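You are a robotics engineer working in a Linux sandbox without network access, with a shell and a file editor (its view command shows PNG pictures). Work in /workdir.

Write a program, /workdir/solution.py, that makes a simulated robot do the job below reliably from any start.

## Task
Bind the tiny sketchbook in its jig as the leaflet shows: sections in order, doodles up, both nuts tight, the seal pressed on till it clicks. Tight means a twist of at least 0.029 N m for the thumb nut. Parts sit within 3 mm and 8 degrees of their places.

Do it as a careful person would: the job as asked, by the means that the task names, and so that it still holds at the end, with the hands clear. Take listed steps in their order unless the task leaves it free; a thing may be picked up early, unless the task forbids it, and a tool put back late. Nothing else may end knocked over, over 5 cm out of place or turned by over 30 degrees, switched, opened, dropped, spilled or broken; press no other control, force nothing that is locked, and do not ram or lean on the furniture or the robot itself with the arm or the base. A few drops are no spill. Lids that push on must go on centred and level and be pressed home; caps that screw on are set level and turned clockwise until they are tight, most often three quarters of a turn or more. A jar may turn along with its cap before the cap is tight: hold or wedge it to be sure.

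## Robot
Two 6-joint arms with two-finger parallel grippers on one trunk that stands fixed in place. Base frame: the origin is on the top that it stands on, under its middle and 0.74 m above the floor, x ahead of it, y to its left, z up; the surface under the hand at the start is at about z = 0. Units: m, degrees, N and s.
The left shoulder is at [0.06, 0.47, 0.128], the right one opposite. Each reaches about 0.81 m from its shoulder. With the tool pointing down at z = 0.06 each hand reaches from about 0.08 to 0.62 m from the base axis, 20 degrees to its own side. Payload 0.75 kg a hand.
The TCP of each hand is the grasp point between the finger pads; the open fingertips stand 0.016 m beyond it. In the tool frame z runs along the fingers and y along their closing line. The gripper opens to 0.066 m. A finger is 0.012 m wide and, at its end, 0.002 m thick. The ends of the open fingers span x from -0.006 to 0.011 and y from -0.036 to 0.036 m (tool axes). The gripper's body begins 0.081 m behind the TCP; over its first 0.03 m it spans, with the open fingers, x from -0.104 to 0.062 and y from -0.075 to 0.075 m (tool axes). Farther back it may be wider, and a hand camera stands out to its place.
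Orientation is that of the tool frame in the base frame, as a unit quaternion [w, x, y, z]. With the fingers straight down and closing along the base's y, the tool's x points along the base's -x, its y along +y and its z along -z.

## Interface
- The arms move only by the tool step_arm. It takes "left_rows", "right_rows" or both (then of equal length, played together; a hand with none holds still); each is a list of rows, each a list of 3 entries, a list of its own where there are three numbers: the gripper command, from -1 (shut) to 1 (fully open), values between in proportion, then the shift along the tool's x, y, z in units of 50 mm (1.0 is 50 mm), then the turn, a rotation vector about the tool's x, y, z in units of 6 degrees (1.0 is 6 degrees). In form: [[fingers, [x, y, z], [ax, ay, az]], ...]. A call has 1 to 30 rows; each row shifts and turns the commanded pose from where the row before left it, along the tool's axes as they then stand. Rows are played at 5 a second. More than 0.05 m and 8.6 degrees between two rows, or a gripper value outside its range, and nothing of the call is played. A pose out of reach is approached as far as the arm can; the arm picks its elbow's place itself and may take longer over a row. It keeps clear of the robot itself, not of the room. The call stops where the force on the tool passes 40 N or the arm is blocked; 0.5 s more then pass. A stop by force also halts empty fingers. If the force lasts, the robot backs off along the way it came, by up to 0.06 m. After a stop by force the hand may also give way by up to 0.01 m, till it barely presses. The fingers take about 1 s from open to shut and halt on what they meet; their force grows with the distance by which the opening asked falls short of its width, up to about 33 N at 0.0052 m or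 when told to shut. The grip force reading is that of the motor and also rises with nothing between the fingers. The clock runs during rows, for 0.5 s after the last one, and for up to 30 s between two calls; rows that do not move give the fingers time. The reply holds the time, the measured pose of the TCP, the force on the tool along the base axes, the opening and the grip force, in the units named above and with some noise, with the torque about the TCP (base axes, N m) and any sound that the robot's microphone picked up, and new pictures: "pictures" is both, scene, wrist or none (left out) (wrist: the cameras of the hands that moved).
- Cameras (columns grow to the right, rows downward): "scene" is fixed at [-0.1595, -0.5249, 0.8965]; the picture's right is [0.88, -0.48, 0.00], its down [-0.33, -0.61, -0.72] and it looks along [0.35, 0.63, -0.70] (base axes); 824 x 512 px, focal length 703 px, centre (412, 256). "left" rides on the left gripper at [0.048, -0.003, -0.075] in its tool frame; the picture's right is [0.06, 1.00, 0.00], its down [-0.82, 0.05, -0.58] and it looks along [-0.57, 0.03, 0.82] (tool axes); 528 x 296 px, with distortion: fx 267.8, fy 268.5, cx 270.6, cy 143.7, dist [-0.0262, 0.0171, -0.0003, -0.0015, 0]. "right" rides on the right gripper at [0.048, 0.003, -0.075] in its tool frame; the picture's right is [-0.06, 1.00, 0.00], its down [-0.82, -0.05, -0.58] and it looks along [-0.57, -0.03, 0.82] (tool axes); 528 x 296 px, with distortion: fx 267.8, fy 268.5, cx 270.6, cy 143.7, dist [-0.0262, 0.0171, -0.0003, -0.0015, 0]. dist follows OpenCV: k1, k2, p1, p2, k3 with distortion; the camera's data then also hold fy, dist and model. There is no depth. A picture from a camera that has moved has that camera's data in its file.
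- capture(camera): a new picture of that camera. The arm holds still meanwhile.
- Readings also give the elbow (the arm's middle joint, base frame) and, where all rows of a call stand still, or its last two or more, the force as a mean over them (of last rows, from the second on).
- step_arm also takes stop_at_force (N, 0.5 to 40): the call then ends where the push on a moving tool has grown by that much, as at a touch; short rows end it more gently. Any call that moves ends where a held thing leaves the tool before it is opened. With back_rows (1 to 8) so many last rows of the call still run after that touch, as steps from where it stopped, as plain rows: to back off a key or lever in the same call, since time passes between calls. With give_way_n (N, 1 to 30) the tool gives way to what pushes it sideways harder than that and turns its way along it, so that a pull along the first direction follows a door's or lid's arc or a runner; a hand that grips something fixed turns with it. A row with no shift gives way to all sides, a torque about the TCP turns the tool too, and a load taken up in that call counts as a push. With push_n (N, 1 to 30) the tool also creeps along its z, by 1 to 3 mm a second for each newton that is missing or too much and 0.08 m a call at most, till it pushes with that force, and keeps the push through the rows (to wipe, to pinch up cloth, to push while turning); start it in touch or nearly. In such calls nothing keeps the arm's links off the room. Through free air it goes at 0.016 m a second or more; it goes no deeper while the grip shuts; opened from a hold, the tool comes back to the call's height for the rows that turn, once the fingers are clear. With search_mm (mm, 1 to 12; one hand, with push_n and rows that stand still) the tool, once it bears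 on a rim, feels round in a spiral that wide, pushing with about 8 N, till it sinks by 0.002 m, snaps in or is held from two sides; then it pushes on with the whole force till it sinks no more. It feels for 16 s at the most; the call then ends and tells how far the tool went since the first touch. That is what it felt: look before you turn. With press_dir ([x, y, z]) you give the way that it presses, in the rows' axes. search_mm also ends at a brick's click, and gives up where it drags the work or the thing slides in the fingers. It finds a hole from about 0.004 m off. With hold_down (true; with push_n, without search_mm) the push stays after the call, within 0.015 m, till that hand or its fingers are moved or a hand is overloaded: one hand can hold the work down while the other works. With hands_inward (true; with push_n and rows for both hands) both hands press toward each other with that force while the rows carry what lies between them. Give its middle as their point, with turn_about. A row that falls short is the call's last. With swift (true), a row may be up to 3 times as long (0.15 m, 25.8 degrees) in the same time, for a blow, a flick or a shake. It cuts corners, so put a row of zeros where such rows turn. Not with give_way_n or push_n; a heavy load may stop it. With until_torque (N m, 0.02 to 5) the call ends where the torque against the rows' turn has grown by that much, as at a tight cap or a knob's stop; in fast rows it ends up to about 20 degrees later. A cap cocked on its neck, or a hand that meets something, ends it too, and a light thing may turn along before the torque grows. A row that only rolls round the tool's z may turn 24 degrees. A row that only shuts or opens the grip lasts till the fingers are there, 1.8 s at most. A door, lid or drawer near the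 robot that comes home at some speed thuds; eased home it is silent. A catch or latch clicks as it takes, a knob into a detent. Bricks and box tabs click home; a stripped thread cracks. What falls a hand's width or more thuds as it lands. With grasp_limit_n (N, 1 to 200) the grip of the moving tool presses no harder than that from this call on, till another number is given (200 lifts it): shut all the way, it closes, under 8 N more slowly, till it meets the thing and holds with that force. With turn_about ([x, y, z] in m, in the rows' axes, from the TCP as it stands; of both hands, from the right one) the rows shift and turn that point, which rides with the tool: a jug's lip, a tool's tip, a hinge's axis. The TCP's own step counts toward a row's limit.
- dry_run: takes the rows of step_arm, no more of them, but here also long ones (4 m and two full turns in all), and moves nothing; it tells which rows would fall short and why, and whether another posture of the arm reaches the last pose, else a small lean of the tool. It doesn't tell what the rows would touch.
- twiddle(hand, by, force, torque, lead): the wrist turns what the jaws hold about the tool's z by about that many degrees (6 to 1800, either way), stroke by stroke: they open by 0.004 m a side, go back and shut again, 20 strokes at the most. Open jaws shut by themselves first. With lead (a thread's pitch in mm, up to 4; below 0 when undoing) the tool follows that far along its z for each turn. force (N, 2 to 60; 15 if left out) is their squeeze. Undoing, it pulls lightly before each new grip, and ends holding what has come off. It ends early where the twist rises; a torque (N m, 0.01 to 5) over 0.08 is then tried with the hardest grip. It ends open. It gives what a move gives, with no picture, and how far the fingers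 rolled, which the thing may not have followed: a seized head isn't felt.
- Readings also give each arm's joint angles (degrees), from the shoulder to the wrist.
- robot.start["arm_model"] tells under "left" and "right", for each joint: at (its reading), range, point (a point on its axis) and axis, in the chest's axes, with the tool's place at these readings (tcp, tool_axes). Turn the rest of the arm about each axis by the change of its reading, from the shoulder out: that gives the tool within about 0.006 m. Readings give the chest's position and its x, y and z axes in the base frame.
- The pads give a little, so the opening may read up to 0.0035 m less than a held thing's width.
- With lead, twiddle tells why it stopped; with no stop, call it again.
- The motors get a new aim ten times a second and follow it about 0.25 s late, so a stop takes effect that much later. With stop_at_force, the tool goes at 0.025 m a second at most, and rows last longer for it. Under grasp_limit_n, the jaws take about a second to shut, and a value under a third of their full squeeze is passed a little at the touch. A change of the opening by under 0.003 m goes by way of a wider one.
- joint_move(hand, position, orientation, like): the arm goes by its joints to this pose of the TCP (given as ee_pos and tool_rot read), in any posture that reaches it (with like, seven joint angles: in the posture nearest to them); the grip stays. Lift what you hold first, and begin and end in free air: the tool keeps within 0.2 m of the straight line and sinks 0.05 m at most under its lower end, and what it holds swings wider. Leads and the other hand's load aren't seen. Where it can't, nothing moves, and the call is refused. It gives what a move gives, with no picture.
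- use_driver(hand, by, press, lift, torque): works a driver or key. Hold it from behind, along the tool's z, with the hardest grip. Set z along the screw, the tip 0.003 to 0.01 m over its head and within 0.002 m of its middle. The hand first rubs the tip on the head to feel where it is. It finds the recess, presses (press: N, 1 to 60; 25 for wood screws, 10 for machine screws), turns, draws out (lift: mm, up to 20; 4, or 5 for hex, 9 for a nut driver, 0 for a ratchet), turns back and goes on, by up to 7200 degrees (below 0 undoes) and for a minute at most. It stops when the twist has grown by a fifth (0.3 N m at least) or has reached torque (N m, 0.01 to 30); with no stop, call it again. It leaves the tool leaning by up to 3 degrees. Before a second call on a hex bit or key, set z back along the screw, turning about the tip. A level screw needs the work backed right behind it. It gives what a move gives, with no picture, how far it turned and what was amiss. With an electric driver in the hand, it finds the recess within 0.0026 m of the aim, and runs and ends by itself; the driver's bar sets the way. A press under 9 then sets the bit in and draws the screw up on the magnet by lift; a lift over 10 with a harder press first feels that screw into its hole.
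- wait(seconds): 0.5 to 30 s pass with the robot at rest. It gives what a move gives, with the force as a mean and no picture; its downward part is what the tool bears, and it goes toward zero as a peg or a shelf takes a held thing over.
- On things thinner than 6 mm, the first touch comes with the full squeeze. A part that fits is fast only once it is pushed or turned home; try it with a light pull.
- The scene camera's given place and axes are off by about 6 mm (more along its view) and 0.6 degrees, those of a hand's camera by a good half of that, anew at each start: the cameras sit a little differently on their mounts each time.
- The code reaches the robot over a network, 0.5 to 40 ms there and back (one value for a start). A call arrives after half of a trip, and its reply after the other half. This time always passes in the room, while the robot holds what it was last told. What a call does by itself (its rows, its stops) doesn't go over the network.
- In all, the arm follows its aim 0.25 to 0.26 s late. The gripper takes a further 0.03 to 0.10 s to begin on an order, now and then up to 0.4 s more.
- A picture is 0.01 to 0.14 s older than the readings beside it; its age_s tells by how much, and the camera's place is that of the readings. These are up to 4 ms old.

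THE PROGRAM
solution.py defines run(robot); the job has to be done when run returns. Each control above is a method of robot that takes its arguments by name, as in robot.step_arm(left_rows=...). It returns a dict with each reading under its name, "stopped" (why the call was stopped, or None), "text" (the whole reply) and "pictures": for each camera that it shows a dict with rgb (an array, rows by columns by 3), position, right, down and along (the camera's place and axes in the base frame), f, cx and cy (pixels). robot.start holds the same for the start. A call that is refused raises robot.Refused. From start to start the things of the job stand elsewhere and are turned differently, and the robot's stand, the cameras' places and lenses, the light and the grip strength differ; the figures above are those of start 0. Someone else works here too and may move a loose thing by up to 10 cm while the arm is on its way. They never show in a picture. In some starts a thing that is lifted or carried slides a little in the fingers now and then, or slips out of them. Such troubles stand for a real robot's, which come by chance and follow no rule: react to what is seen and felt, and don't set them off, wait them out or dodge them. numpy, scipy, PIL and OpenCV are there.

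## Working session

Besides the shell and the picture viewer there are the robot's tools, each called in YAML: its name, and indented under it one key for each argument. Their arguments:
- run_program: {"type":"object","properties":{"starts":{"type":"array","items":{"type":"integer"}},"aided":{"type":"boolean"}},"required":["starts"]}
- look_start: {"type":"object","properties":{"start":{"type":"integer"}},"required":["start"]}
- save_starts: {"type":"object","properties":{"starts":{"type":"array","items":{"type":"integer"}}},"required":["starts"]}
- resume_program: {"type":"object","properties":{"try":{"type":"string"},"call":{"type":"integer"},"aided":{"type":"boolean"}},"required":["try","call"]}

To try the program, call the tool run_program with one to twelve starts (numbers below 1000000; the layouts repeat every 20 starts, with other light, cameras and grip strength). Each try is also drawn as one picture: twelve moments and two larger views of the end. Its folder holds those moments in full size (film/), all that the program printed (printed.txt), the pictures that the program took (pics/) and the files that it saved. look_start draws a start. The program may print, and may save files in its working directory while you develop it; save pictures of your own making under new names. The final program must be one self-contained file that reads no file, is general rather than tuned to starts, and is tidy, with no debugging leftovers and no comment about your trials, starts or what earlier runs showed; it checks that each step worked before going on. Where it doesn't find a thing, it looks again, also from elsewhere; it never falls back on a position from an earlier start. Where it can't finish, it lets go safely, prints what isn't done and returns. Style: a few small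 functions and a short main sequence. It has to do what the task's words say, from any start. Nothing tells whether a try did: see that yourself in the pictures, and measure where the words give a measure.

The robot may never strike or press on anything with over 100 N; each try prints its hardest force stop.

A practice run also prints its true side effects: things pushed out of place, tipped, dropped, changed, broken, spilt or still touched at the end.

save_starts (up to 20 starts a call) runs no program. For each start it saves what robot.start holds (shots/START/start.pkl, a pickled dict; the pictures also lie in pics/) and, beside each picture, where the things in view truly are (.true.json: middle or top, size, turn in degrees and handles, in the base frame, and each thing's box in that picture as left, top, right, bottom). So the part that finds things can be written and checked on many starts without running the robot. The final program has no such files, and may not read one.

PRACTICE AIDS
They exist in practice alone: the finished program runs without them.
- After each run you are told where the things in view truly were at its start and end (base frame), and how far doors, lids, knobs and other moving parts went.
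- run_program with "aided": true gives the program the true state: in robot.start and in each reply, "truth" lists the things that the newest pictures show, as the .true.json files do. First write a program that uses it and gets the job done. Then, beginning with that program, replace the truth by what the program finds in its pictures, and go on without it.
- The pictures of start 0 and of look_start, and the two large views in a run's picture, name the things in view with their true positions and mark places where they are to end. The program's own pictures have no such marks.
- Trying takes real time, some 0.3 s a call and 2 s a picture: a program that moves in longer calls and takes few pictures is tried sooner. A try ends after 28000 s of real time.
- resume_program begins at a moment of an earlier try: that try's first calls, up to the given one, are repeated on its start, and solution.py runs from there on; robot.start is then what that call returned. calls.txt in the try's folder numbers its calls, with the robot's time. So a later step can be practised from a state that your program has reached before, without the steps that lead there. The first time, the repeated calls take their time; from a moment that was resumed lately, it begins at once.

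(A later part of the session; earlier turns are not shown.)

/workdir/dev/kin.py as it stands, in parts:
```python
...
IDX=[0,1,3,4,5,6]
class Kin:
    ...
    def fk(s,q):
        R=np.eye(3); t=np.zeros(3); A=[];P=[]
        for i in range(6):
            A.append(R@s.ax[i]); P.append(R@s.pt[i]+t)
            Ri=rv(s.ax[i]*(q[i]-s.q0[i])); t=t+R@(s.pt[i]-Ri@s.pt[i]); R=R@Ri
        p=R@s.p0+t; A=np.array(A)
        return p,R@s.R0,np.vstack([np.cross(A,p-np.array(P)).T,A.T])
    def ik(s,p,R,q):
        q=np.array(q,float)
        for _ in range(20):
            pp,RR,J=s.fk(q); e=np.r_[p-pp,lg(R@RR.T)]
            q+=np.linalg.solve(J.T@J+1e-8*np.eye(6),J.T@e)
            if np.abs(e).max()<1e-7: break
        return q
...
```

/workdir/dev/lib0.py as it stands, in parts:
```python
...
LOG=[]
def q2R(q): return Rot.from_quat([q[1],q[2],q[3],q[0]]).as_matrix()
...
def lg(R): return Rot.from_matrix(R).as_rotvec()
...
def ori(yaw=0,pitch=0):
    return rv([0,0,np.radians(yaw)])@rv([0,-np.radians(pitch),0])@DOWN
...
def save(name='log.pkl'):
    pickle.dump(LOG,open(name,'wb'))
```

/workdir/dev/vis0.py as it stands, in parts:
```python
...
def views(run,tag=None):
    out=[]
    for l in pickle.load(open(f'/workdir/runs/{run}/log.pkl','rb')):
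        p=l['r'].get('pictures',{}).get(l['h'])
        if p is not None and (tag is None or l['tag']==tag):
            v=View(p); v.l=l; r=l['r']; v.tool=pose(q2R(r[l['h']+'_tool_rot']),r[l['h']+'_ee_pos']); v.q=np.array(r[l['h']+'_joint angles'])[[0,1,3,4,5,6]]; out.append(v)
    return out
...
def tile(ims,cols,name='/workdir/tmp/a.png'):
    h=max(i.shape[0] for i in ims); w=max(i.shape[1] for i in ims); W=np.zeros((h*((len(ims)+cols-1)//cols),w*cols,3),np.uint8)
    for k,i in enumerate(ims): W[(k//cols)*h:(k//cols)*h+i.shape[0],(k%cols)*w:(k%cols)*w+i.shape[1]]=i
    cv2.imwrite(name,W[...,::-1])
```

View /workdir/tmp/a.png

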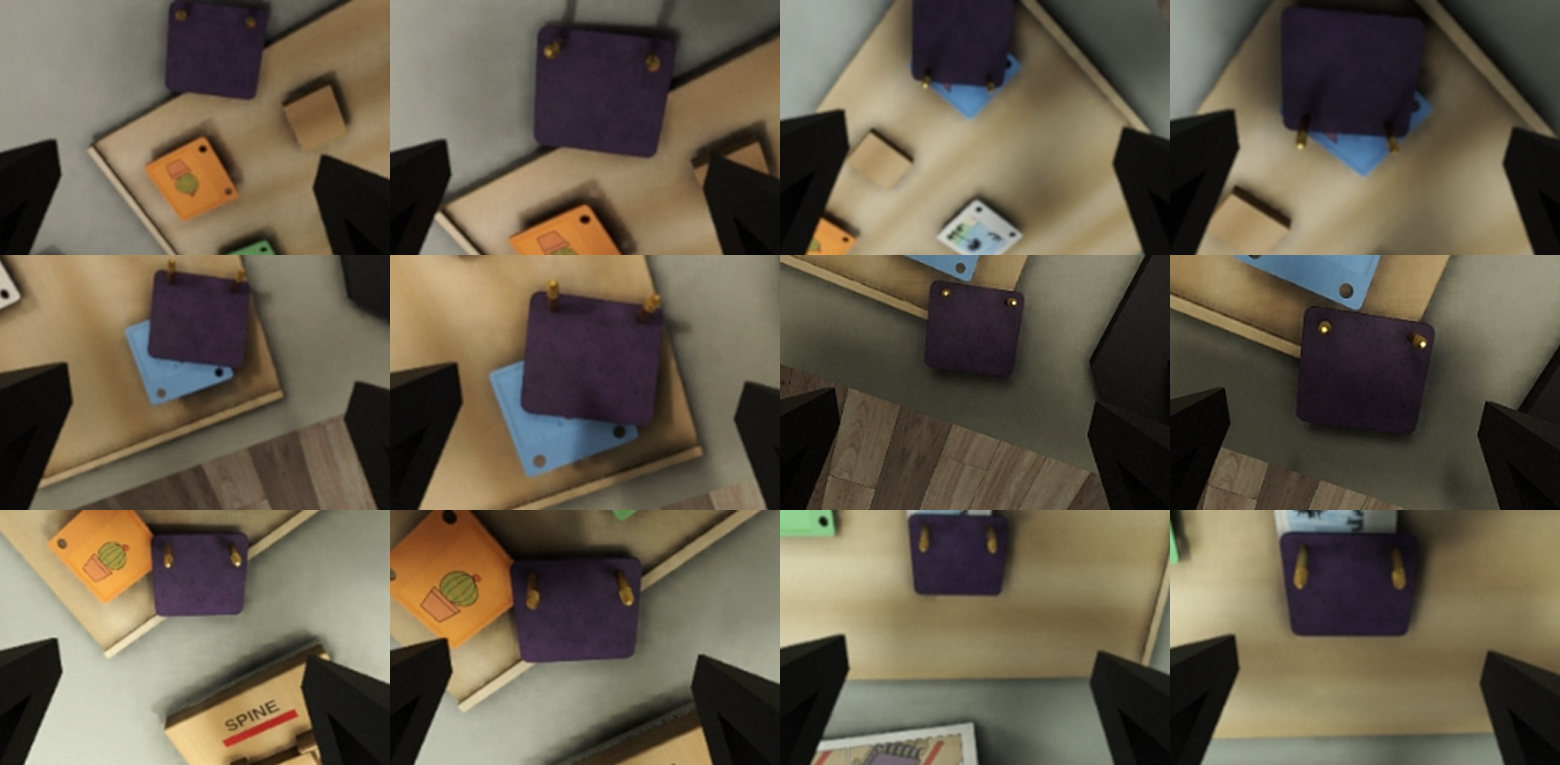

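View /workdir/tmp/b.png

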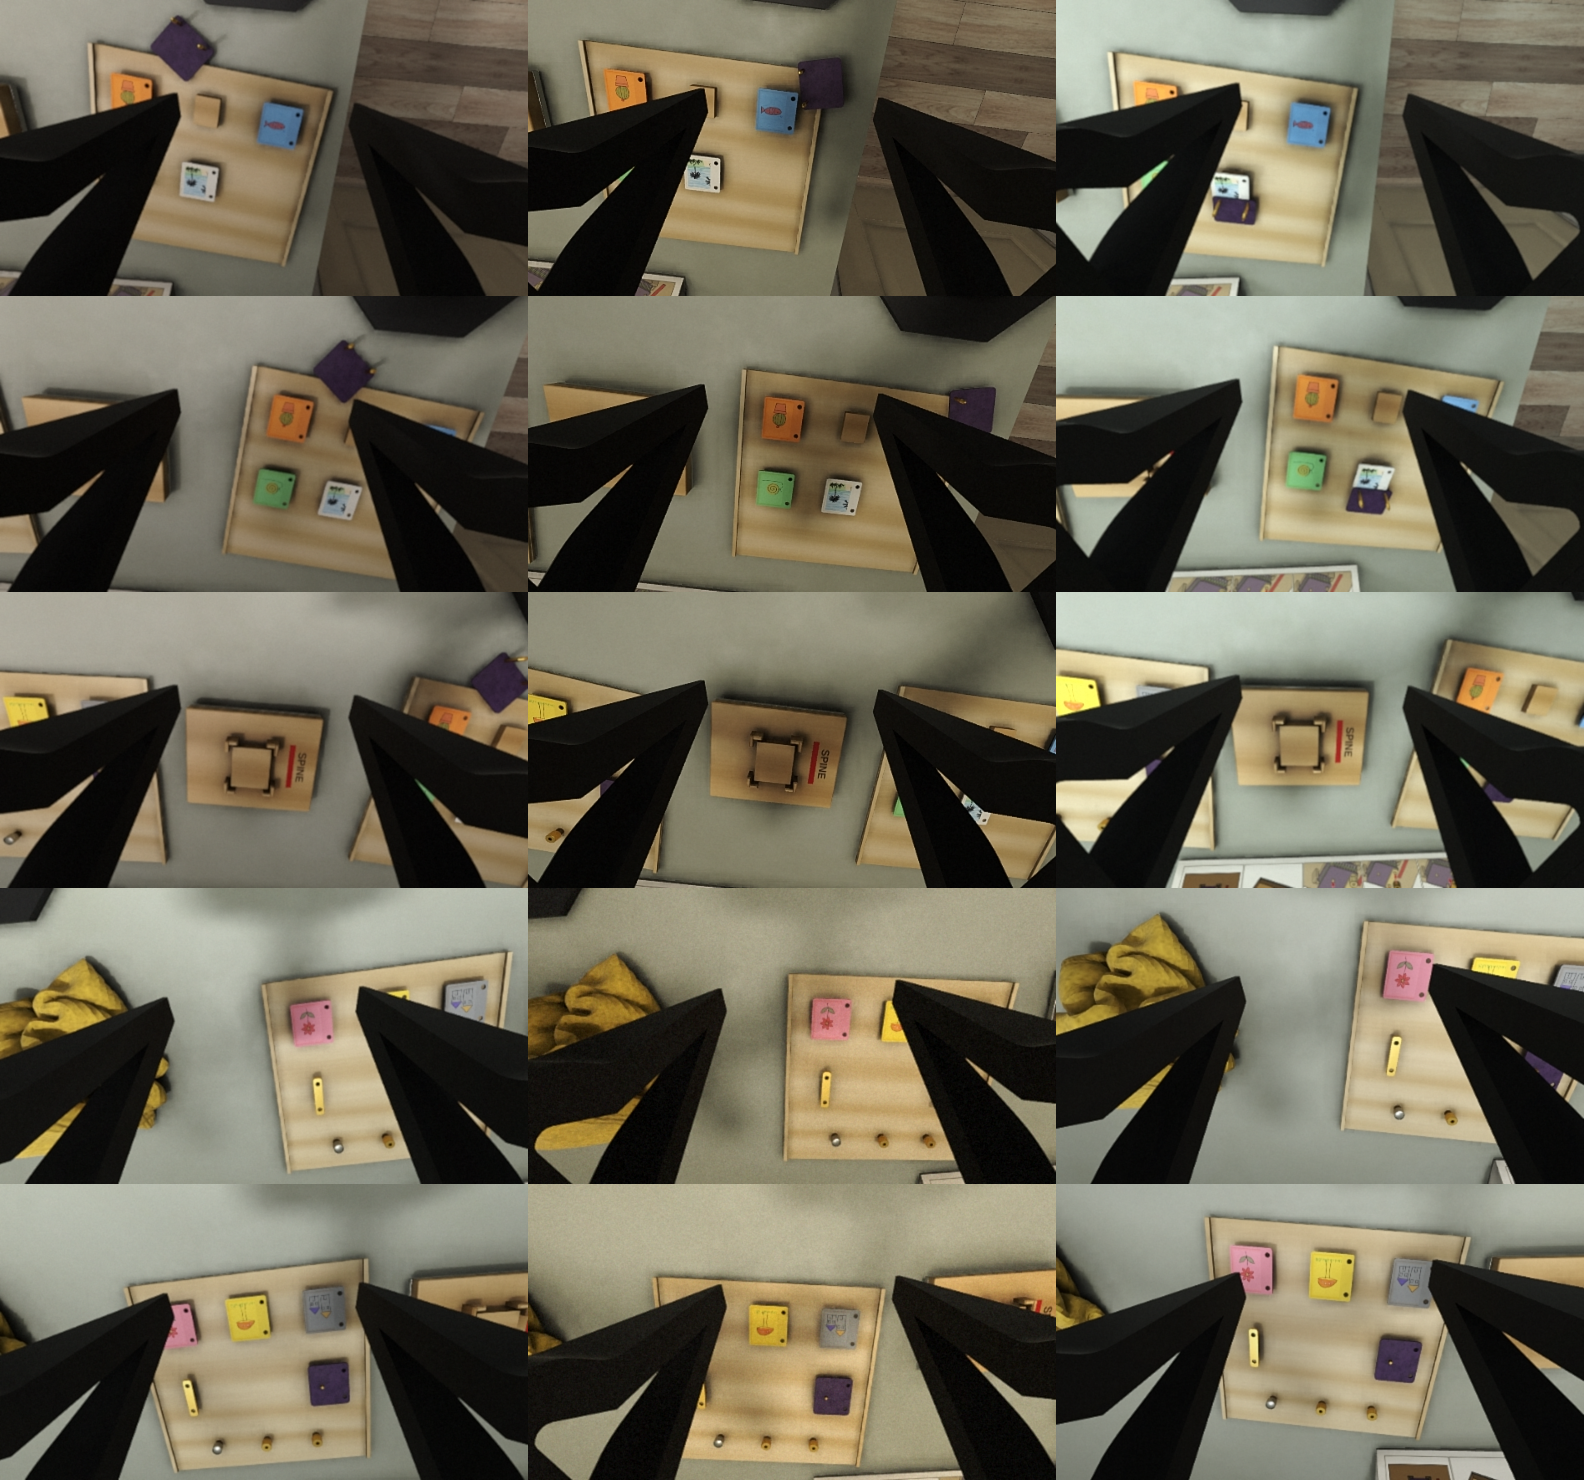

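```bash
cd /workdir/dev; python3 - <<'E'
from vis0 import *
ims=[]
for s in (10,16,11):
    V=[v for v in views(f'005_start{s}') if v.l['tag'] in('page section','front cover','spine strip','thumb nut','round seal')]
    for v in V: ims.append(cv2.resize(v.rgb[0:140,180:360],None,fx=1.45,fy=1.45,interpolation=cv2.INTER_CUBIC))
tile(ims,6)
V=views('005_start2','page section')
tile([cv2.resize(V[i].rgb[0:125,200:340],None,fx=5.5,fy=5.5,interpolation=cv2.INTER_CUBIC) for i in (0,6)],2,'/workdir/tmp/b.png')
E
```

```text
(no output)
```

View /workdir/tmp/a.png

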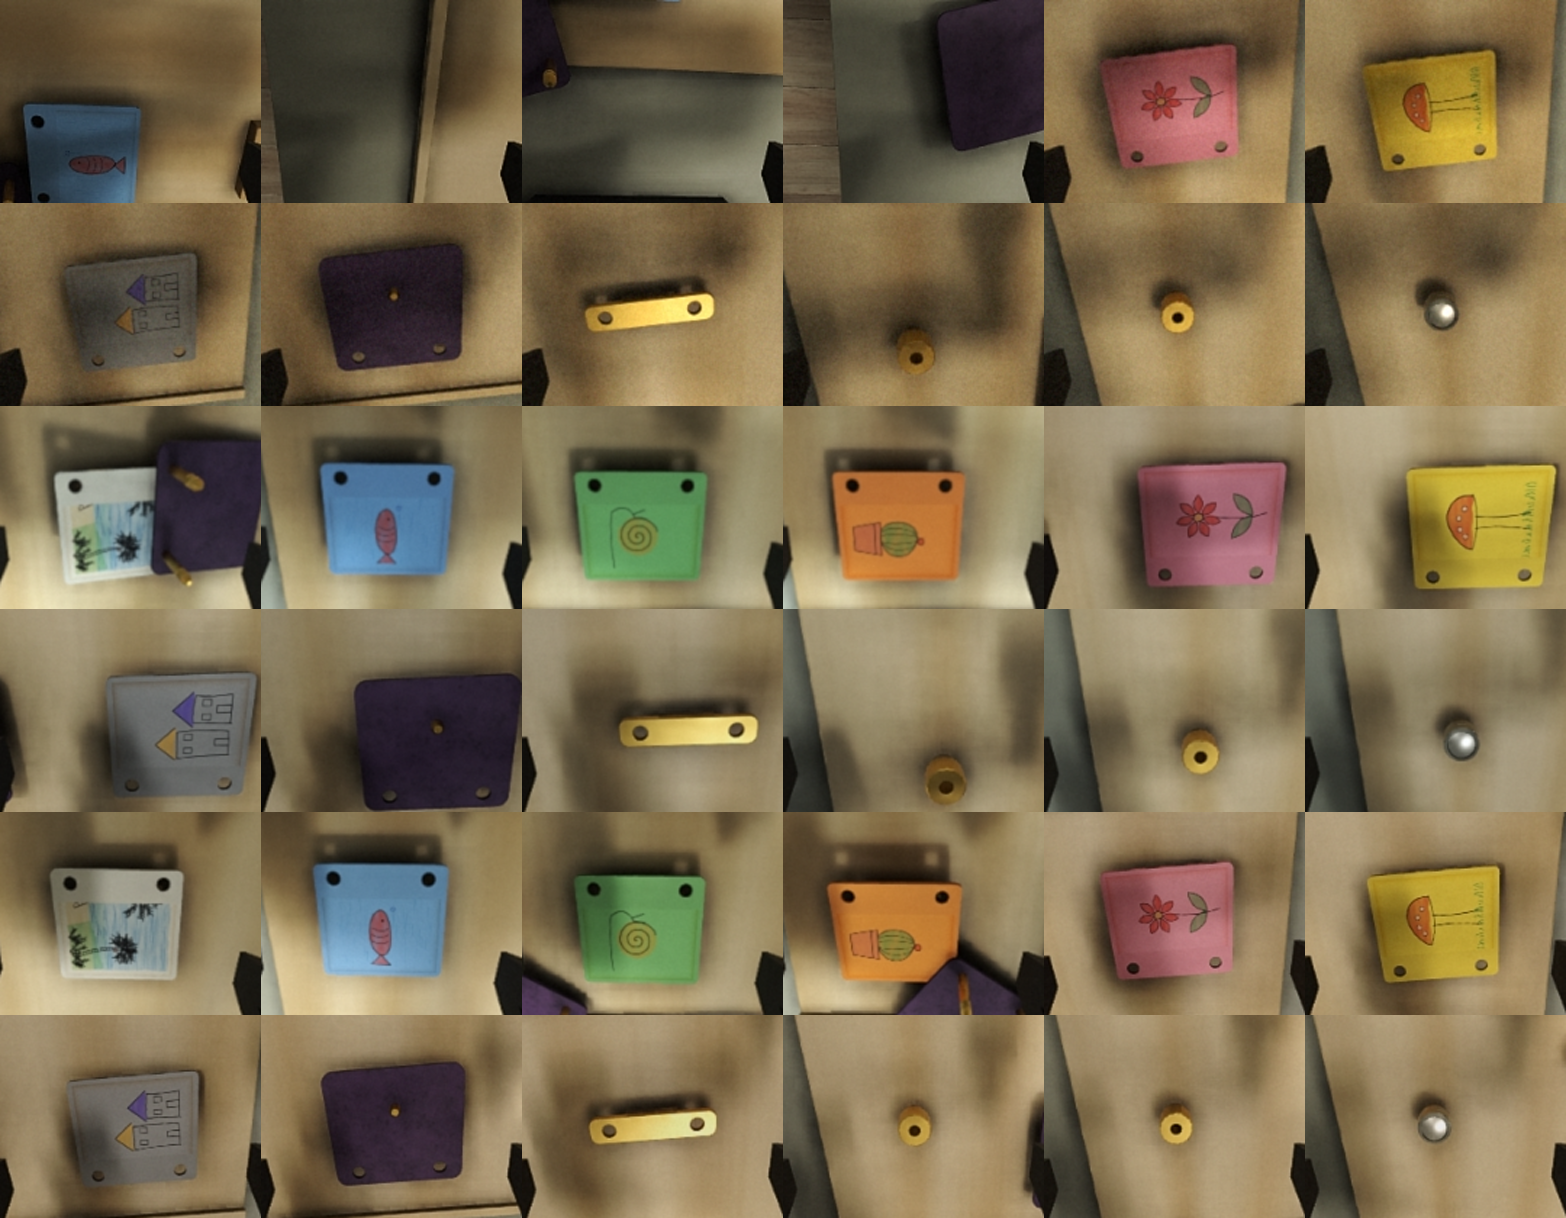

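View /workdir/tmp/b.png

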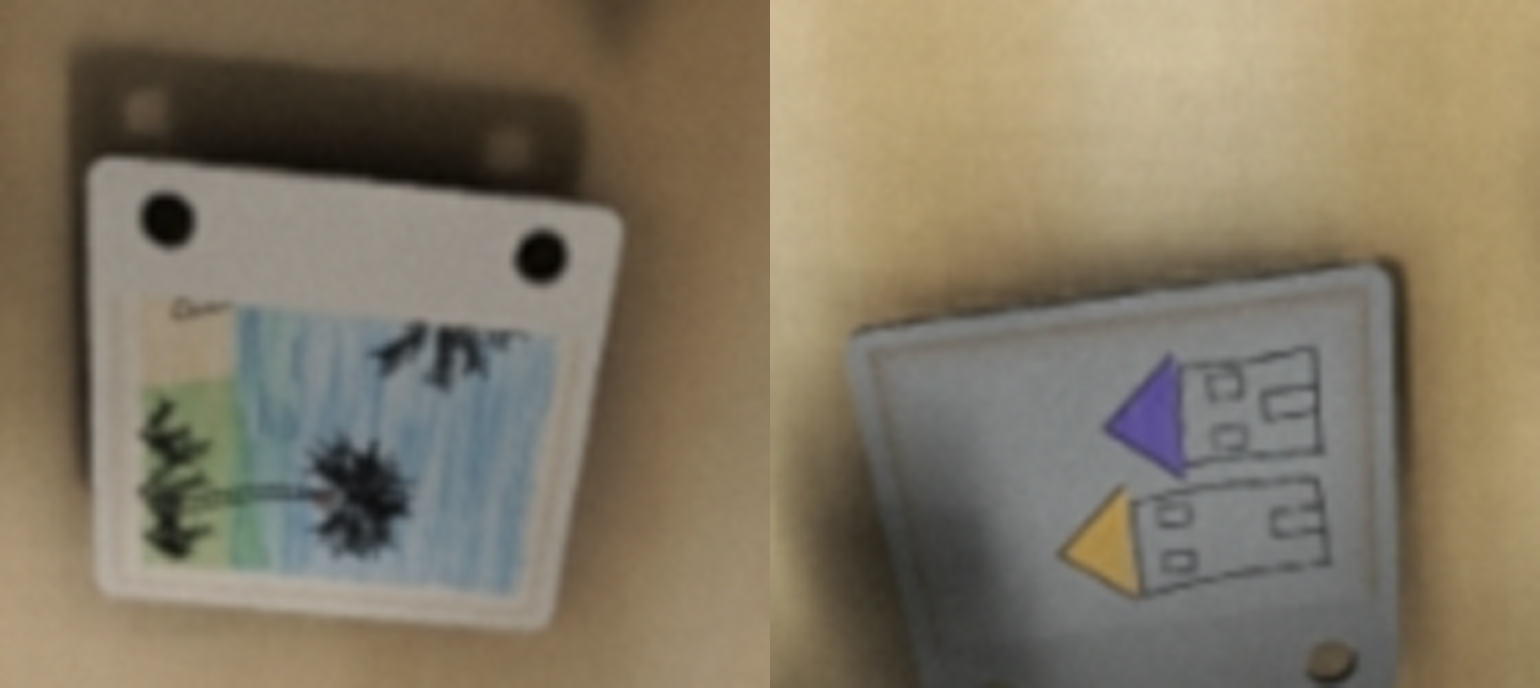

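```bash
cd /workdir/dev; python3 - <<'E'
from vis0 import *
for s in (10,):
  log=pickle.load(open(f'../runs/005_start{s}/log.pkl','rb'))
  for l in log[3:14]:
    r=l['r'];h=l['h']
    print(l['tag'],l['cp'],np.round((np.array(r[h+'_ee_pos'])-l['cp'])*1e3),np.round(np.degrees(lg(q2R(r[h+'_tool_rot'])@l['cR'].T))),r[h+'_joint angles'],r['stopped'],[k for k in r if not k.startswith(('left_','right_'))])
    if l is log[4] or l is log[7]: print([x for x in r['text'].split('\n') if not x.startswith(('left_','right_','chest'))])
E
```

```text
survey [0.22 0.16 0.2 ] [ 1.  3. -0.] [ 0. -0. -0.] [55.4, 3.0, 0.0, 93.1, 12.0, 92.5, 54.9] None ['stopped', 'text', 'time', "left joints allow a turn about the tool's z of", 'chest position', 'chest axes', 'truth', 'pictures']
back cover [0.232 0.517 0.153] [ 0. -0.  1.] [-0. -0. -0.] [-15.8, -33.5, 0.0, 134.5, 0.6, 78.9, 87.6] None ['stopped', 'text', 'time', "left joints allow a turn about the tool's z of", 'chest position', 'chest axes', 'truth', 'pictures']
['time: 13.1', "left joints allow a turn about the tool's z of: [260.0, -80.0]"]
 [0.232 0.517 0.123] [1. 0. 2.] [-0. -0. -0.] [-15.8, -31.9, 0.0, 139.2, 0.6, 72.5, 87.9] None ['stopped', 'text', 'time', "left joints allow a turn about the tool's z of", 'chest position', 'chest axes', 'truth', 'pictures']
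back cover [0.232 0.517 0.083] [ 2. -1.  2.] [-0. -0. -0.] [-15.3, -28.1, 0.0, 145.1, 0.6, 62.7, 88.3] None ['stopped', 'text', 'time', "left joints allow a turn about the tool's z of", 'chest position', 'chest axes', 'truth', 'pictures']
 [0.232 0.517 0.123] [-1. -3. -4.] [-1.  0. -0.] [-15.1, -31.3, 0.0, 140.1, 0.6, 71.8, 88.5] None ['stopped', 'text', 'time', "left joints allow a turn about the tool's z of", 'chest position', 'chest axes', 'truth', 'pictures']
['time: 15.8', "left joints allow a turn about the tool's z of: [260.0, -80.0]"]
 [0.348 0.397 0.116] [-68.  69.   3.] [ -1.  -0. -95.] [0.4, -22.3, 0.0, 133.8, 0.7, 68.7, 174.8] None ['stopped', 'text', 'time', 'left hand out of reach, approached as far as the arm can', "left joints allow a turn about the tool's z of", 'chest position', 'chest axes', 'truth', 'pictures']
page section [0.348 0.397 0.066] [-64.  69.   5.] [ -0.  -1. -95.] [0.5, -16.8, 0.0, 139.4, 0.8, 57.0, 174.9] None ['stopped', 'text', 'time', "left joints allow a turn about the tool's z of", 'chest position', 'chest axes', 'truth', 'pictures']
 [0.348 0.397 0.116] [-67.  68.  -2.] [ -1.  -0. -95.] [0.6, -21.2, 0.0, 133.8, 0.8, 68.3, 175.0] None ['stopped', 'text', 'time', "left joints allow a turn about the tool's z of", 'chest position', 'chest axes', 'truth', 'pictures']
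 [0.265 0.476 0.116] [101.  62.   1.] [ -1.  -1. -95.] [-13.0, -4.2, 0.0, 116.7, 0.8, 67.9, 161.4] None ['stopped', 'text', 'time', "left joints allow a turn about the tool's z of", 'chest position', 'chest axes', 'truth', 'pictures']
page section [0.265 0.476 0.066] [104.  63.   6.] [ -0.  -1. -95.] [-13.1, 0.2, 0.0, 121.1, 0.8, 58.7, 161.4] None ['stopped', 'text', 'time', "left joints allow a turn about the tool's z of", 'chest position', 'chest axes', 'truth', 'pictures']
 [0.265 0.476 0.116] [101.  62.  -3.] [ -2.  -0. -95.] [-13.1, -3.3, 0.0, 116.4, 0.8, 68.3, 161.4] None ['stopped', 'text', 'time', "left joints allow a turn about the tool's z of", 'chest position', 'chest axes', 'truth', 'pictures']
```

```bash
cd /workdir/dev
sed -n '/^IDX/,/^if __name/p' kin.py | head -n -1 > kin_.py
cat > e4.py <<'E'
def run(robot):
    h='left'; K=Kin(robot.start,h); st={}
    def read(r):
        q=np.radians(r[h+'_joint angles'])[IDX]
        return K.ik(np.array(r[h+'_ee_pos']),q2R(r[h+'_tool_rot']),q)
    def play(qs,tag):
        rows=[]; p,R=st['p'],st['R']
        for q in qs:
            p2,R2,_=K.fk(q); rows.append([1,(R.T@(p2-p)/0.05).tolist(),(np.degrees(lg(R.T@R2))/6).tolist()]); p,R=p2,R2
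        r=robot.step_arm(left_rows=rows); st.update(p=p,R=R)
        LOG.append(dict(tag=tag,qc=np.array(qs),q=read(r),t=r['time'],p=r[h+'_ee_pos'],rot=r[h+'_tool_rot'],qr=r[h+'_joint angles'],F=r[h+'_wrist_force'],M=r[h+'_wrist_torque']))
        return LOG[-1]['q']
    R=ori(-90); qq=Rot.from_matrix(R).as_quat(); p=np.array([0.31,0.15,0.09])
    r=robot.joint_move(hand=h,position=p.tolist(),orientation=[qq[3],qq[0],qq[1],qq[2]]); print(r['text'])
    st.update(p=p,R=R); q0=K.ik(p,R,read(r)); print(np.degrees(q0-read(r)))
    D=np.radians(1)
    width=[0.17,0.73,0.55,0.8,0.45,0.5]
    for j in range(6):
        e=np.eye(6)[j]*D
        play([q0-e*2]*2,'pre')
        x=-2
        play([q0+e*(-2+2.2*width[j]*k/3) for k in (1,2,3)],'pre'); x=-2+2.2*width[j]
        if j<3:
            for i in range(16): x+=0.025; play([q0+e*x],'ramp%d'%j)
        else:
            for i in range(6): x+=0.25; play([q0+e*x],'ramp%d'%j)
            play([q0+e*(x-2.2*width[j])],'pre'); x-=2.2*width[j]
            for i in range(6): x-=0.25; play([q0+e*x],'ramp%d'%j)
        play([q0],'pre')
    C=np.radians([0,-0.53,0,0,0,0])
    q=play([q0],'pre')
    for j in range(3):
        e=np.eye(6)[j]*D
        for a in (0.6,0.8,0.9,1.0,1.1,1.2,1.4,1.8):
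            for s in (1,1,-1,-1):
                q=play([q+C+e*s*a*width[j]]*3+[q+C],'pulse%d'%j)
    for i in range(4): play([q+C]*10,'hold')
    save()
E
cat lib0.py kin_.py e4.py > ../solution.py
```

```text
(no output)
```

run_program:
  starts: [1]

```text
start 1: the program ran to its end; ended at 216 s after 207 calls; force stops 0; side effects: none; picture: runs/006_start1/film.png
truly, at the start (base frame, m): back cover middle [0.412, 0.209, 0.013], turned -142.0 degrees; page section middle [0.372, 0.389, 0.016], turned -88.0 degrees; page section middle [0.281, -0.206, 0.016], turned -90.0 degrees; page section middle [0.286, 0.464, 0.016], turned -88.0 degrees; page section middle [0.28, -0.128, 0.016], turned -90.0 degrees; page section middle [0.374, 0.311, 0.016], turned -88.0 degrees; page section middle [0.29, 0.308, 0.016], turned -88.0 degrees; page section middle [0.28, -0.05, 0.016], turned -90.0 degrees; front cover middle [0.364, -0.049, 0.018], turned -90.0 degrees; spine strip middle [0.365, -0.205, 0.017], turned -90.0 degrees; thumb nut middle [0.436, -0.067, 0.017], turned -90.0 degrees; thumb nut middle [0.436, -0.127, 0.017], turned -90.0 degrees; round seal middle [0.437, -0.187, 0.016], turned -90.0 degrees; yellow t-shirt middle [0.311, -0.429, 0.037], its own corners (two of the hem, then the upper outer ends) [[0.23, -0.384, 0.002], [0.398, -0.36, 0.012], [0.376, -0.414, 0.001], [0.276, -0.43, 0.001]], the middle of its top edge [0.398, -0.489, 0.006], 19% lying open; binding parts board middle [0.362, 0.388, 0.008], turned -88.0 degrees; binding jig middle [0.31, 0.15, 0.02], turned -90.0 degrees
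truly, at the end (base frame, m): back cover middle [0.412, 0.209, 0.013], turned -142.0 degrees; page section middle [0.372, 0.389, 0.016], turned -88.0 degrees; page section middle [0.281, -0.206, 0.016], turned -90.0 degrees; page section middle [0.286, 0.464, 0.016], turned -88.0 degrees; page section middle [0.28, -0.128, 0.016], turned -90.0 degrees; page section middle [0.374, 0.311, 0.016], turned -88.0 degrees; page section middle [0.29, 0.308, 0.016], turned -88.0 degrees; page section middle [0.28, -0.05, 0.016], turned -90.0 degrees; front cover middle [0.364, -0.049, 0.018], turned -90.0 degrees; spine strip middle [0.365, -0.205, 0.017], turned -90.0 degrees; thumb nut middle [0.436, -0.067, 0.017], turned -90.0 degrees; thumb nut middle [0.436, -0.127, 0.017], turned -90.0 degrees; round seal middle [0.437, -0.187, 0.016], turned -90.0 degrees; binding jig middle [0.31, 0.15, 0.02], turned -90.0 degrees; yellow t-shirt middle [0.311, -0.429, 0.037], its own corners (two of the hem, then the upper outer ends) [[0.23, -0.384, 0.002], [0.398, -0.36, 0.012], [0.376, -0.414, 0.001], [0.276, -0.43, 0.001]], the middle of its top edge [0.398, -0.489, 0.006], 19% lying open; binding parts board middle [0.362, 0.388, 0.008], turned -88.0 degrees
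time: 1.5
left_ee_pos: [0.3091, 0.1512, 0.0888]
left_tool_rot: [-0.004, 0.705, 0.71, 0.001]
left_wrist_force: [0.1, -1.2, 4.7]
left_wrist_torque: [0.15, 0.26, 0.08]
left_grip_width: 0.0661
left_grip_force: 0.2
left_joint angles: [52.0, 13.9, 0.0, 98.9, 0.0, 67.7, -37.6]
left_elbow: [0.1398, 0.3679, 0.4049]
right_ee_pos: [0.3953, -0.4692, 0.2033]
right_tool_rot: [-0.008, 0.001, 1.0, 0.001]
right_wrist_force: [-4.2, -0.6, -2.1]
right_wrist_torque: [-0.07, -0.32, -0.02]
right_grip_width: 0.0661
right_grip_force: 0.2
right_joint angles: [0.1, -3.8, 0.0, 99.2, 0.1, 85.5, 0.1]
right_elbow: [0.0998, -0.4701, 0.4311]
chest position: [0.0001, -0.0002, 0.1279]
chest axes: [[1.0, 0.0, 0.0], [0.0, 1.0, 0.0], [0.0, 0.0, 1.0]]
[-0.0234 -0.1108 -0.0874  0.0601 -0.2709 -0.4513]
```

```bash
cd /workdir/dev; python3 - <<'E'
import pickle,numpy as np
np.set_printoptions(precision=2,suppress=True,linewidth=200)
L=pickle.load(open('../runs/006_start1/log.pkl','rb'))
D=np.degrees
P=np.array([l['p'] for l in L])
for j in range(6):
    I=[i for i,l in enumerate(L) if l['tag']=='ramp%d'%j]
    print('ramp',j,'q',np.array([D(L[i]['q'][j]-L[I[0]]['q'][j]) for i in I])); print('   lag',np.array([D(L[i]['qc'][-1][j]-L[i]['q'][j]) for i in I]))
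    if j<3: print('   mm',np.array([np.linalg.norm(P[i]-P[I[0]])*1e3 for i in I]))
for j in range(3):
    I=[i for i,l in enumerate(L) if l['tag']=='pulse%d'%j]
    print('pulse',j)
    for k in range(0,32,4):
        print('  cmd',np.array([D(L[i]['qc'][0][j]-L[i-1]['q'][j]) for i in I[k:k+4]]),'dq',np.array([D(L[i]['q'][j]-L[i-1]['q'][j]) for i in I[k:k+4]]),'mm',np.array([np.linalg.norm(P[i]-P[i-1])*1e3 for i in I[k:k+4]]))
for l in L[-5:]: print(np.array(l['p'])*1e3,D(l['qc'][-1]-l['q']),l['F'],l['M'])
E
```

```text
ramp 0 q [ 0.   -0.   -0.    0.16  0.16  0.16  0.16  0.16  0.16  0.16  0.16  0.17  0.17  0.25  0.25  0.25]
   lag [0.13 0.16 0.18 0.05 0.07 0.1  0.12 0.15 0.17 0.2  0.22 0.24 0.26 0.21 0.23 0.26]
   mm [0.   0.54 0.51 1.18 1.24 1.27 1.27 1.31 1.31 1.35 1.35 1.43 1.48 2.04 2.08 2.08]
ramp 1 q [0.   0.06 0.07 0.12 0.12 0.17 0.22 0.23 0.26 0.26 0.27 0.43 0.63 0.63 0.66 0.66]
   lag [-0.06 -0.1  -0.08 -0.11 -0.09 -0.11 -0.13 -0.12 -0.12 -0.1  -0.08 -0.22 -0.4  -0.37 -0.37 -0.34]
   mm [0.   0.24 0.33 0.57 0.7  1.36 1.51 1.71 2.32 2.42 2.52 3.96 5.38 5.38 5.45 5.45]
ramp 2 q [ 0.    0.01  0.    0.01  0.03  0.04  0.06  0.09  0.06 -0.03 -0.    0.04  0.08  0.16  0.25  0.25]
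   lag [-0.31 -0.3  -0.26 -0.25 -0.24 -0.23 -0.22 -0.22 -0.17 -0.05 -0.06 -0.08 -0.09 -0.14 -0.21 -0.18]
   mm [0.   0.17 0.17 0.24 0.3  0.37 0.36 0.5  0.78 0.86 1.   1.14 1.36 1.73 2.46 2.45]
ramp 3 q [ 0.    0.37  0.52  0.65  1.02  1.37 -0.13 -0.13 -0.76 -0.88 -1.38 -1.5 ]
   lag [ 0.28  0.16  0.25  0.38  0.26  0.15 -0.36 -0.61 -0.23 -0.35 -0.11 -0.24]
ramp 4 q [ 0.   -0.02  0.19  0.78  0.76  0.73  0.26  0.36  0.02 -0.1  -0.36 -0.79]
   lag [ 0.04  0.31  0.35  0.01  0.28  0.56 -0.21 -0.56 -0.46 -0.6  -0.59 -0.41]
ramp 5 q [ 0.    0.    0.54  0.56  0.56  1.26  0.58  0.15 -0.4  -0.38 -0.5  -0.5 ]
   lag [ 0.48  0.73  0.44  0.66  0.91  0.47 -0.2  -0.03  0.28  0.01 -0.12 -0.37]
pulse 0
  cmd [ 0.1  0.1 -0.1 -0.1] dq [ 0.   -0.03  0.04 -0.02] mm [0.24 0.24 0.3  0.28]
  cmd [ 0.14  0.14 -0.14 -0.14] dq [ 0.   -0.02 -0.01  0.05] mm [0.42 0.77 0.22 0.14]
  cmd [ 0.15  0.15 -0.15 -0.15] dq [ 0.    0.   -0.05 -0.16] mm [0.35 0.33 1.5  1.1 ]
  cmd [ 0.17  0.17 -0.17 -0.17] dq [-0.03  0.   -0.01  0.  ] mm [1.14 0.17 0.3  0.24]
  cmd [ 0.19  0.19 -0.19 -0.19] dq [ 0.04 -0.05 -0.11 -0.01] mm [0.46 0.24 0.83 0.41]
  cmd [ 0.2  0.2 -0.2 -0.2] dq [-0.01  0.05 -0.01 -0.08] mm [0.88 0.41 0.55 0.77]
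  cmd [ 0.24  0.24 -0.24 -0.24] dq [ 0.01 -0.01 -0.1  -0.08] mm [0.81 0.24 0.73 0.71]
  cmd [ 0.31  0.31 -0.31 -0.31] dq [-0.    0.03 -0.15 -0.28] mm [0.52 1.86 0.67 1.59]
pulse 1
  cmd [-0.09 -0.09 -0.97 -0.97] dq [ 0.35  0.16 -0.03  0.03] mm [2.55 1.18 0.57 0.33]
  cmd [ 0.05  0.05 -1.11 -1.11] dq [ 0.38  0.51  0.03 -0.02] mm [3.   3.93 0.64 1.02]
  cmd [ 0.13  0.13 -1.19 -1.19] dq [0.31 0.19 0.06 0.02] mm [2.62 1.39 0.62 0.64]
  cmd [ 0.2   0.2  -1.26 -1.26] dq [ 0.17  0.12 -0.02 -0.04] mm [0.22 0.14 0.14 0.17]
  cmd [ 0.27  0.27 -1.33 -1.33] dq [ 0.18  0.21 -0.02  0.02] mm [0.22 0.14 0.22 0.68]
  cmd [ 0.35  0.35 -1.41 -1.41] dq [ 0.12  0.16 -0.07  0.01] mm [0.28 0.1  0.37 0.37]
  cmd [ 0.49  0.49 -1.55 -1.55] dq [ 0.    0.02 -0.04 -0.03] mm [0.   0.1  0.24 0.22]
  cmd [ 0.78  0.78 -1.84 -1.84] dq [ 0.2   0.18 -0.01 -0.05] mm [0.3  0.2  0.41 1.11]
pulse 2
  cmd [ 0.33  0.33 -0.33 -0.33] dq [ 0.02  0.04 -0.12 -0.03] mm [0.1  0.14 0.32 0.1 ]
  cmd [ 0.44  0.44 -0.44 -0.44] dq [ 0.01  0.02 -0.18 -0.03] mm [0.1  0.1  0.65 0.41]
  cmd [ 0.49  0.49 -0.49 -0.49] dq [-0.06  0.03  0.01 -0.04] mm [0.22 1.21 0.   0.14]
  cmd [ 0.55  0.55 -0.55 -0.55] dq [ 0.02 -0.03 -0.34  0.01] mm [0.1  0.73 1.33 0.3 ]
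  cmd [ 0.61  0.61 -0.61 -0.61] dq [ 0.34  0.46 -0.04 -0.19] mm [3.05 3.91 0.14 0.73]
  cmd [ 0.66  0.66 -0.66 -0.66] dq [ 0.43  0.43 -0.26 -0.43] mm [3.31 3.93 1.8  1.75]
  cmd [ 0.77  0.77 -0.77 -0.77] dq [ 0.29  0.72 -0.17 -0.1 ] mm [3.51 4.47 0.24 0.67]
  cmd [ 0.99  0.99 -0.99 -0.99] dq [ 0.39  0.22 -0.25  0.01] mm [3.48 2.85 1.27 0.73]
[282.2 190.7  56. ] [ 0.07 -0.61 -0.01  0.01 -0.03  0.07] [-1.9, 0.1, 1.8] [-0.05, 0.07, 0.06]
[282.1 190.9  56. ] [ 0.01 -0.49 -0.06  0.    0.02  0.01] [-3.1, 2.0, 0.5] [-0.18, -0.01, 0.08]
[282.2 191.   55.8] [-0.03 -0.51 -0.07  0.11  0.05 -0.07] [-2.8, 2.7, 1.8] [-0.15, -0.03, 0.06]
[282.2 191.1  55.7] [-0.02 -0.51 -0.09  0.11  0.07 -0.06] [-2.0, 2.6, 1.1] [-0.12, 0.02, 0.03]
[282.2 191.2  55.6] [ 0.05 -0.58 -0.04  0.01 -0.03  0.05] [-1.8, 2.6, 1.6] [-0.12, 0.03, 0.03]
```

```bash
cd /workdir/dev; cat > e5.py <<'E'
import time
def run(robot):
    h='left'; K=Kin(robot.start,h); st=dict(p=np.array(robot.start[h+'_ee_pos']),R=q2R(robot.start[h+'_tool_rot']))
    rng=np.random.default_rng(0); t0=time.time()
    def read(r):
        q=np.radians(r[h+'_joint angles'])[IDX]
        return K.ik(np.array(r[h+'_ee_pos']),q2R(r[h+'_tool_rot']),q)
    def play(qs,tag,des=None):
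        rows=[]; p,R=st['p'],st['R']
        for q in qs:
            p2,R2,_=K.fk(q); rows.append([1,(R.T@(p2-p)/0.05).tolist(),(np.degrees(lg(R.T@R2))/6).tolist()]); p,R=p2,R2
        r=robot.step_arm(left_rows=rows); st.update(p=p,R=R)
        LOG.append(dict(tag=tag,des=des,qc=np.array(qs),q=read(r),t=r['time'],p=r[h+'_ee_pos'],rot=r[h+'_tool_rot'],qr=r[h+'_joint angles'],F=r[h+'_wrist_force'],M=r[h+'_wrist_torque']))
        return LOG[-1]['q']
    qs=read(robot.start); q0=K.ik(np.array([0.31,0.15,0.15]),ori(-90),np.radians([52,10,95,0,70,-38]))
    play(list(np.linspace(qs,q0,21)[1:]),'mv')
    D=np.radians(1); Lp=[];Lm=[]
    for i in range(4):
        for s,L in((1,Lp),(-1,Lm)):
            c=q0+s*D*(2+0.1*i); a=LOG[-1]['qc'][-1]
            L.append(c-play(list(np.linspace(a,c,5)[1:]),'big'))
    Lp,Lm=np.mean(Lp,0),np.mean(Lm,0); C=(Lp+Lm)/2; W=(Lp-Lm)/2; print(np.degrees(Lp),np.degrees(Lm))
    e=np.array([1,1,1,0,0,0.])
    q=play([q0+C+W,q0+C+W,q0+C],'mv')
    for a in (1.0,1.2,1.4,1.7,2.0,2.5):
        for s in (1,1,1,-1,-1,-1):
            q=play([q+C+e*s*a*W,q+C],'pulse%.1f'%a)
    for i in range(16):
        des=q0+e*rng.uniform(-.3,.3,6)*D; des[3:]=q[3:]
        q=play([des+C-e*(W+D*.8)]*2+[des+C+e*(W-D*.4),des+C+e*W,des+C+e*W,des+C],'runup',des)
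    for i in range(16):
        des=q0+e*rng.uniform(-.3,.3,6)*D; des[3:]=q[3:]
        q=play([des+C+e*W*a*(-1)**k for k,a in enumerate(np.linspace(3,1,12))]+[des+C],'dither',des)
    for i in range(30):
        des=q+e*rng.uniform(-.3,.3,6)*D
        q=play([des+C+e*W*np.sign(des-q)]*2+[des+C],'direct',des)
    print(time.time()-t0)
    save()
E
cat lib0.py kin_.py e5.py > ../solution.py
```

```text
(no output)
```

run_program:
  starts: [1]

```text
start 1: the program ran to its end; ended at 160 s after 108 calls; force stops 0; side effects: none; picture: runs/007_start1/film.png
truly, at the start (base frame, m): back cover middle [0.412, 0.209, 0.013], turned -142.0 degrees; page section middle [0.372, 0.389, 0.016], turned -88.0 degrees; page section middle [0.281, -0.206, 0.016], turned -90.0 degrees; page section middle [0.286, 0.464, 0.016], turned -88.0 degrees; page section middle [0.28, -0.128, 0.016], turned -90.0 degrees; page section middle [0.374, 0.311, 0.016], turned -88.0 degrees; page section middle [0.29, 0.308, 0.016], turned -88.0 degrees; page section middle [0.28, -0.05, 0.016], turned -90.0 degrees; front cover middle [0.364, -0.049, 0.018], turned -90.0 degrees; spine strip middle [0.365, -0.205, 0.017], turned -90.0 degrees; thumb nut middle [0.436, -0.067, 0.017], turned -90.0 degrees; thumb nut middle [0.436, -0.127, 0.017], turned -90.0 degrees; round seal middle [0.437, -0.187, 0.016], turned -90.0 degrees; yellow t-shirt middle [0.311, -0.429, 0.037], its own corners (two of the hem, then the upper outer ends) [[0.23, -0.384, 0.002], [0.398, -0.36, 0.012], [0.376, -0.414, 0.001], [0.276, -0.43, 0.001]], the middle of its top edge [0.398, -0.489, 0.006], 19% lying open; binding parts board middle [0.362, 0.388, 0.008], turned -88.0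 degrees; binding jig middle [0.31, 0.15, 0.02], turned -90.0 degrees
truly, at the end (base frame, m): back cover middle [0.412, 0.209, 0.013], turned -142.0 degrees; page section middle [0.372, 0.389, 0.016], turned -88.0 degrees; page section middle [0.281, -0.206, 0.016], turned -90.0 degrees; page section middle [0.286, 0.464, 0.016], turned -88.0 degrees; page section middle [0.28, -0.128, 0.016], turned -90.0 degrees; page section middle [0.374, 0.311, 0.016], turned -88.0 degrees; page section middle [0.29, 0.308, 0.016], turned -88.0 degrees; page section middle [0.28, -0.05, 0.016], turned -90.0 degrees; front cover middle [0.364, -0.049, 0.018], turned -90.0 degrees; spine strip middle [0.365, -0.205, 0.017], turned -90.0 degrees; thumb nut middle [0.436, -0.067, 0.017], turned -90.0 degrees; thumb nut middle [0.436, -0.127, 0.017], turned -90.0 degrees; round seal middle [0.437, -0.187, 0.016], turned -90.0 degrees; binding jig middle [0.31, 0.15, 0.02], turned -90.0 degrees; yellow t-shirt middle [0.311, -0.429, 0.037], its own corners (two of the hem, then the upper outer ends) [[0.23, -0.384, 0.002], [0.398, -0.36, 0.012], [0.376, -0.414, 0.001], [0.276, -0.43, 0.001]], the middle of its top edge [0.398, -0.489, 0.006], 19% lying open; binding parts board middle [0.362, 0.388, 0.008], turned -88.0 degrees
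[-0.0486  0.2706  0.3406  0.5887  0.2763 -0.2244] [-0.4198 -1.1952 -0.5254  0.3945 -0.2693 -0.6123]
180.32255697250366
```

```bash
cd /workdir/dev; python3 - <<'E'
import pickle,numpy as np,glob
np.set_printoptions(precision=2,suppress=True,linewidth=200)
L=pickle.load(open(sorted(glob.glob('../runs/*/log.pkl'))[-1],'rb'))
D=np.degrees
for l in L:
    if l['tag']=='big': print('big',D(l['qc'][-1]-l['q']),l['F'],l['M'])
for a in (1.0,1.2,1.4,1.7,2.0,2.5):
    I=[i for i,l in enumerate(L) if l['tag']=='pulse%.1f'%a]
    print(a,*[np.array([D(L[i]['q'][j]-L[i-1]['q'][j]) for i in I]) for j in range(3)])
for tag in('runup','dither','direct'):
    I=[i for i,l in enumerate(L) if l['tag']==tag]
    E=np.array([D(L[i]['q']-L[i]['des']) for i in I]); print(tag,E.mean(0),E.std(0))
    if tag=='direct':
        for j in range(3):
            d=np.array([D(L[i]['des'][j]-L[i-1]['q'][j]) for i in I]); o=np.argsort(d); print(d[o]); print((E[:,j]+d)[o])
E
```

```text
big [-0.1   0.31  0.47  0.78  0.07 -0.32] [0.3, 0.4, 2.6] [-0.15, -0.27, -0.06]
big [-0.62 -1.1  -0.69  0.55 -0.08 -0.9 ] [1.8, -2.3, -4.8] [0.17, 0.29, 0.07]
big [-0.03  0.32  0.16  0.49  0.39  0.01] [-0.1, -0.4, 2.9] [-0.17, -0.31, -0.05]
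big [-0.48 -1.16 -0.6   0.46 -0.06 -0.69] [1.9, -2.4, -4.0] [0.15, 0.22, 0.03]
big [-0.14  0.26  0.45  0.52  0.24 -0.25] [0.4, -0.9, 3.3] [-0.19, -0.28, -0.03]
big [-0.21 -1.11 -0.75  0.33 -0.25 -0.4 ] [1.4, -2.2, -5.5] [0.2, 0.3, 0.05]
big [ 0.07  0.2   0.28  0.56  0.41 -0.35] [-0.3, -0.1, 2.9] [-0.15, -0.27, -0.01]
big [-0.37 -1.41 -0.07  0.24 -0.69 -0.46] [1.1, -3.7, -4.1] [0.17, 0.29, 0.09]
1.0 [-0.04 -0.02 -0.04 -0.02  0.07 -0.03] [-0.04  0.01 -0.02 -0.04  0.03 -0.07] [ 0.03 -0.04  0.05 -0.   -0.09 -0.08]
1.2 [-0.03 -0.06 -0.03 -0.09 -0.11 -0.06] [-0.01 -0.    0.05 -0.07  0.03 -0.03] [ 0.05  0.06 -0.09 -0.04 -0.14 -0.24]
1.4 [-0.    0.05  0.   -0.03 -0.04 -0.1 ] [ 0.02  0.02  0.11 -0.03  0.01 -0.09] [ 0.   -0.01 -0.05 -0.04 -0.06  0.05]
1.7 [ 0.08 -0.04  0.02 -0.09 -0.03 -0.02] [ 0.22  0.07  0.03 -0.18 -0.12 -0.16] [ 0.    0.18  0.15 -0.12 -0.22 -0.15]
2.0 [ 0.12  0.03 -0.06  0.01 -0.11 -0.18] [ 0.34  0.37  0.15 -0.27 -0.33 -0.2 ] [ 0.08 -0.04  0.28 -0.26 -0.08 -0.17]
2.5 [ 0.01  0.08  0.02  0.02 -0.07 -0.16] [ 0.75  0.44  0.37 -0.59 -0.28 -0.44] [-0.02 -0.02  0.31 -0.23 -0.44 -0.31]
runup [-0.16 -0.09  0.05  0.07  0.11 -0.17] [0.06 0.14 0.16 0.07 0.09 0.12]
dither [-0.16 -0.04 -0.19  0.04  0.09 -0.15] [0.08 0.16 0.2  0.06 0.14 0.12]
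direct [-0.14 -0.04 -0.06  0.06  0.1  -0.07] [0.07 0.13 0.18 0.07 0.12 0.08]
[-0.26 -0.24 -0.22 -0.19 -0.19 -0.19 -0.08 -0.06 -0.05  0.01  0.02  0.04  0.05  0.05  0.09  0.1   0.12  0.13  0.13  0.15  0.15  0.17  0.19  0.21  0.22  0.24  0.25  0.27  0.29  0.3 ]
[-0.33 -0.46 -0.41 -0.29 -0.41 -0.28 -0.21 -0.17 -0.25 -0.06 -0.   -0.   -0.02 -0.04  0.01  0.    0.02  0.01 -0.02  0.01 -0.05  0.01 -0.01 -0.03  0.04  0.05  0.19  0.05  0.02  0.02]
[-0.26 -0.25 -0.24 -0.19 -0.18 -0.11 -0.11 -0.1  -0.07 -0.05 -0.05 -0.04 -0.02 -0.01  0.03  0.05  0.05  0.05  0.05  0.05  0.06  0.09  0.17  0.17  0.19  0.21  0.22  0.25  0.28  0.3 ]
[-0.04 -0.13 -0.07 -0.3  -0.18 -0.13 -0.03 -0.19 -0.02  0.07 -0.4  -0.01 -0.21 -0.12  0.01 -0.02  0.15 -0.04 -0.    0.09 -0.04  0.06 -0.03  0.04  0.17  0.01  0.06  0.19  0.02  0.31]
[-0.28 -0.26 -0.26 -0.23 -0.22 -0.19 -0.18 -0.17 -0.11 -0.07 -0.01 -0.01  0.01  0.02  0.04  0.05  0.07  0.13  0.13  0.18  0.18  0.22  0.22  0.25  0.25  0.28  0.29  0.29  0.29  0.3 ]
[-0.59 -0.41 -0.45 -0.32 -0.06 -0.17 -0.33 -0.04 -0.24 -0.53 -0.25  0.02  0.06 -0.11  0.04 -0.01 -0.02  0.04 -0.19  0.19  0.28  0.11 -0.02  0.34  0.17  0.52  0.21  0.73  0.19  0.31]
```

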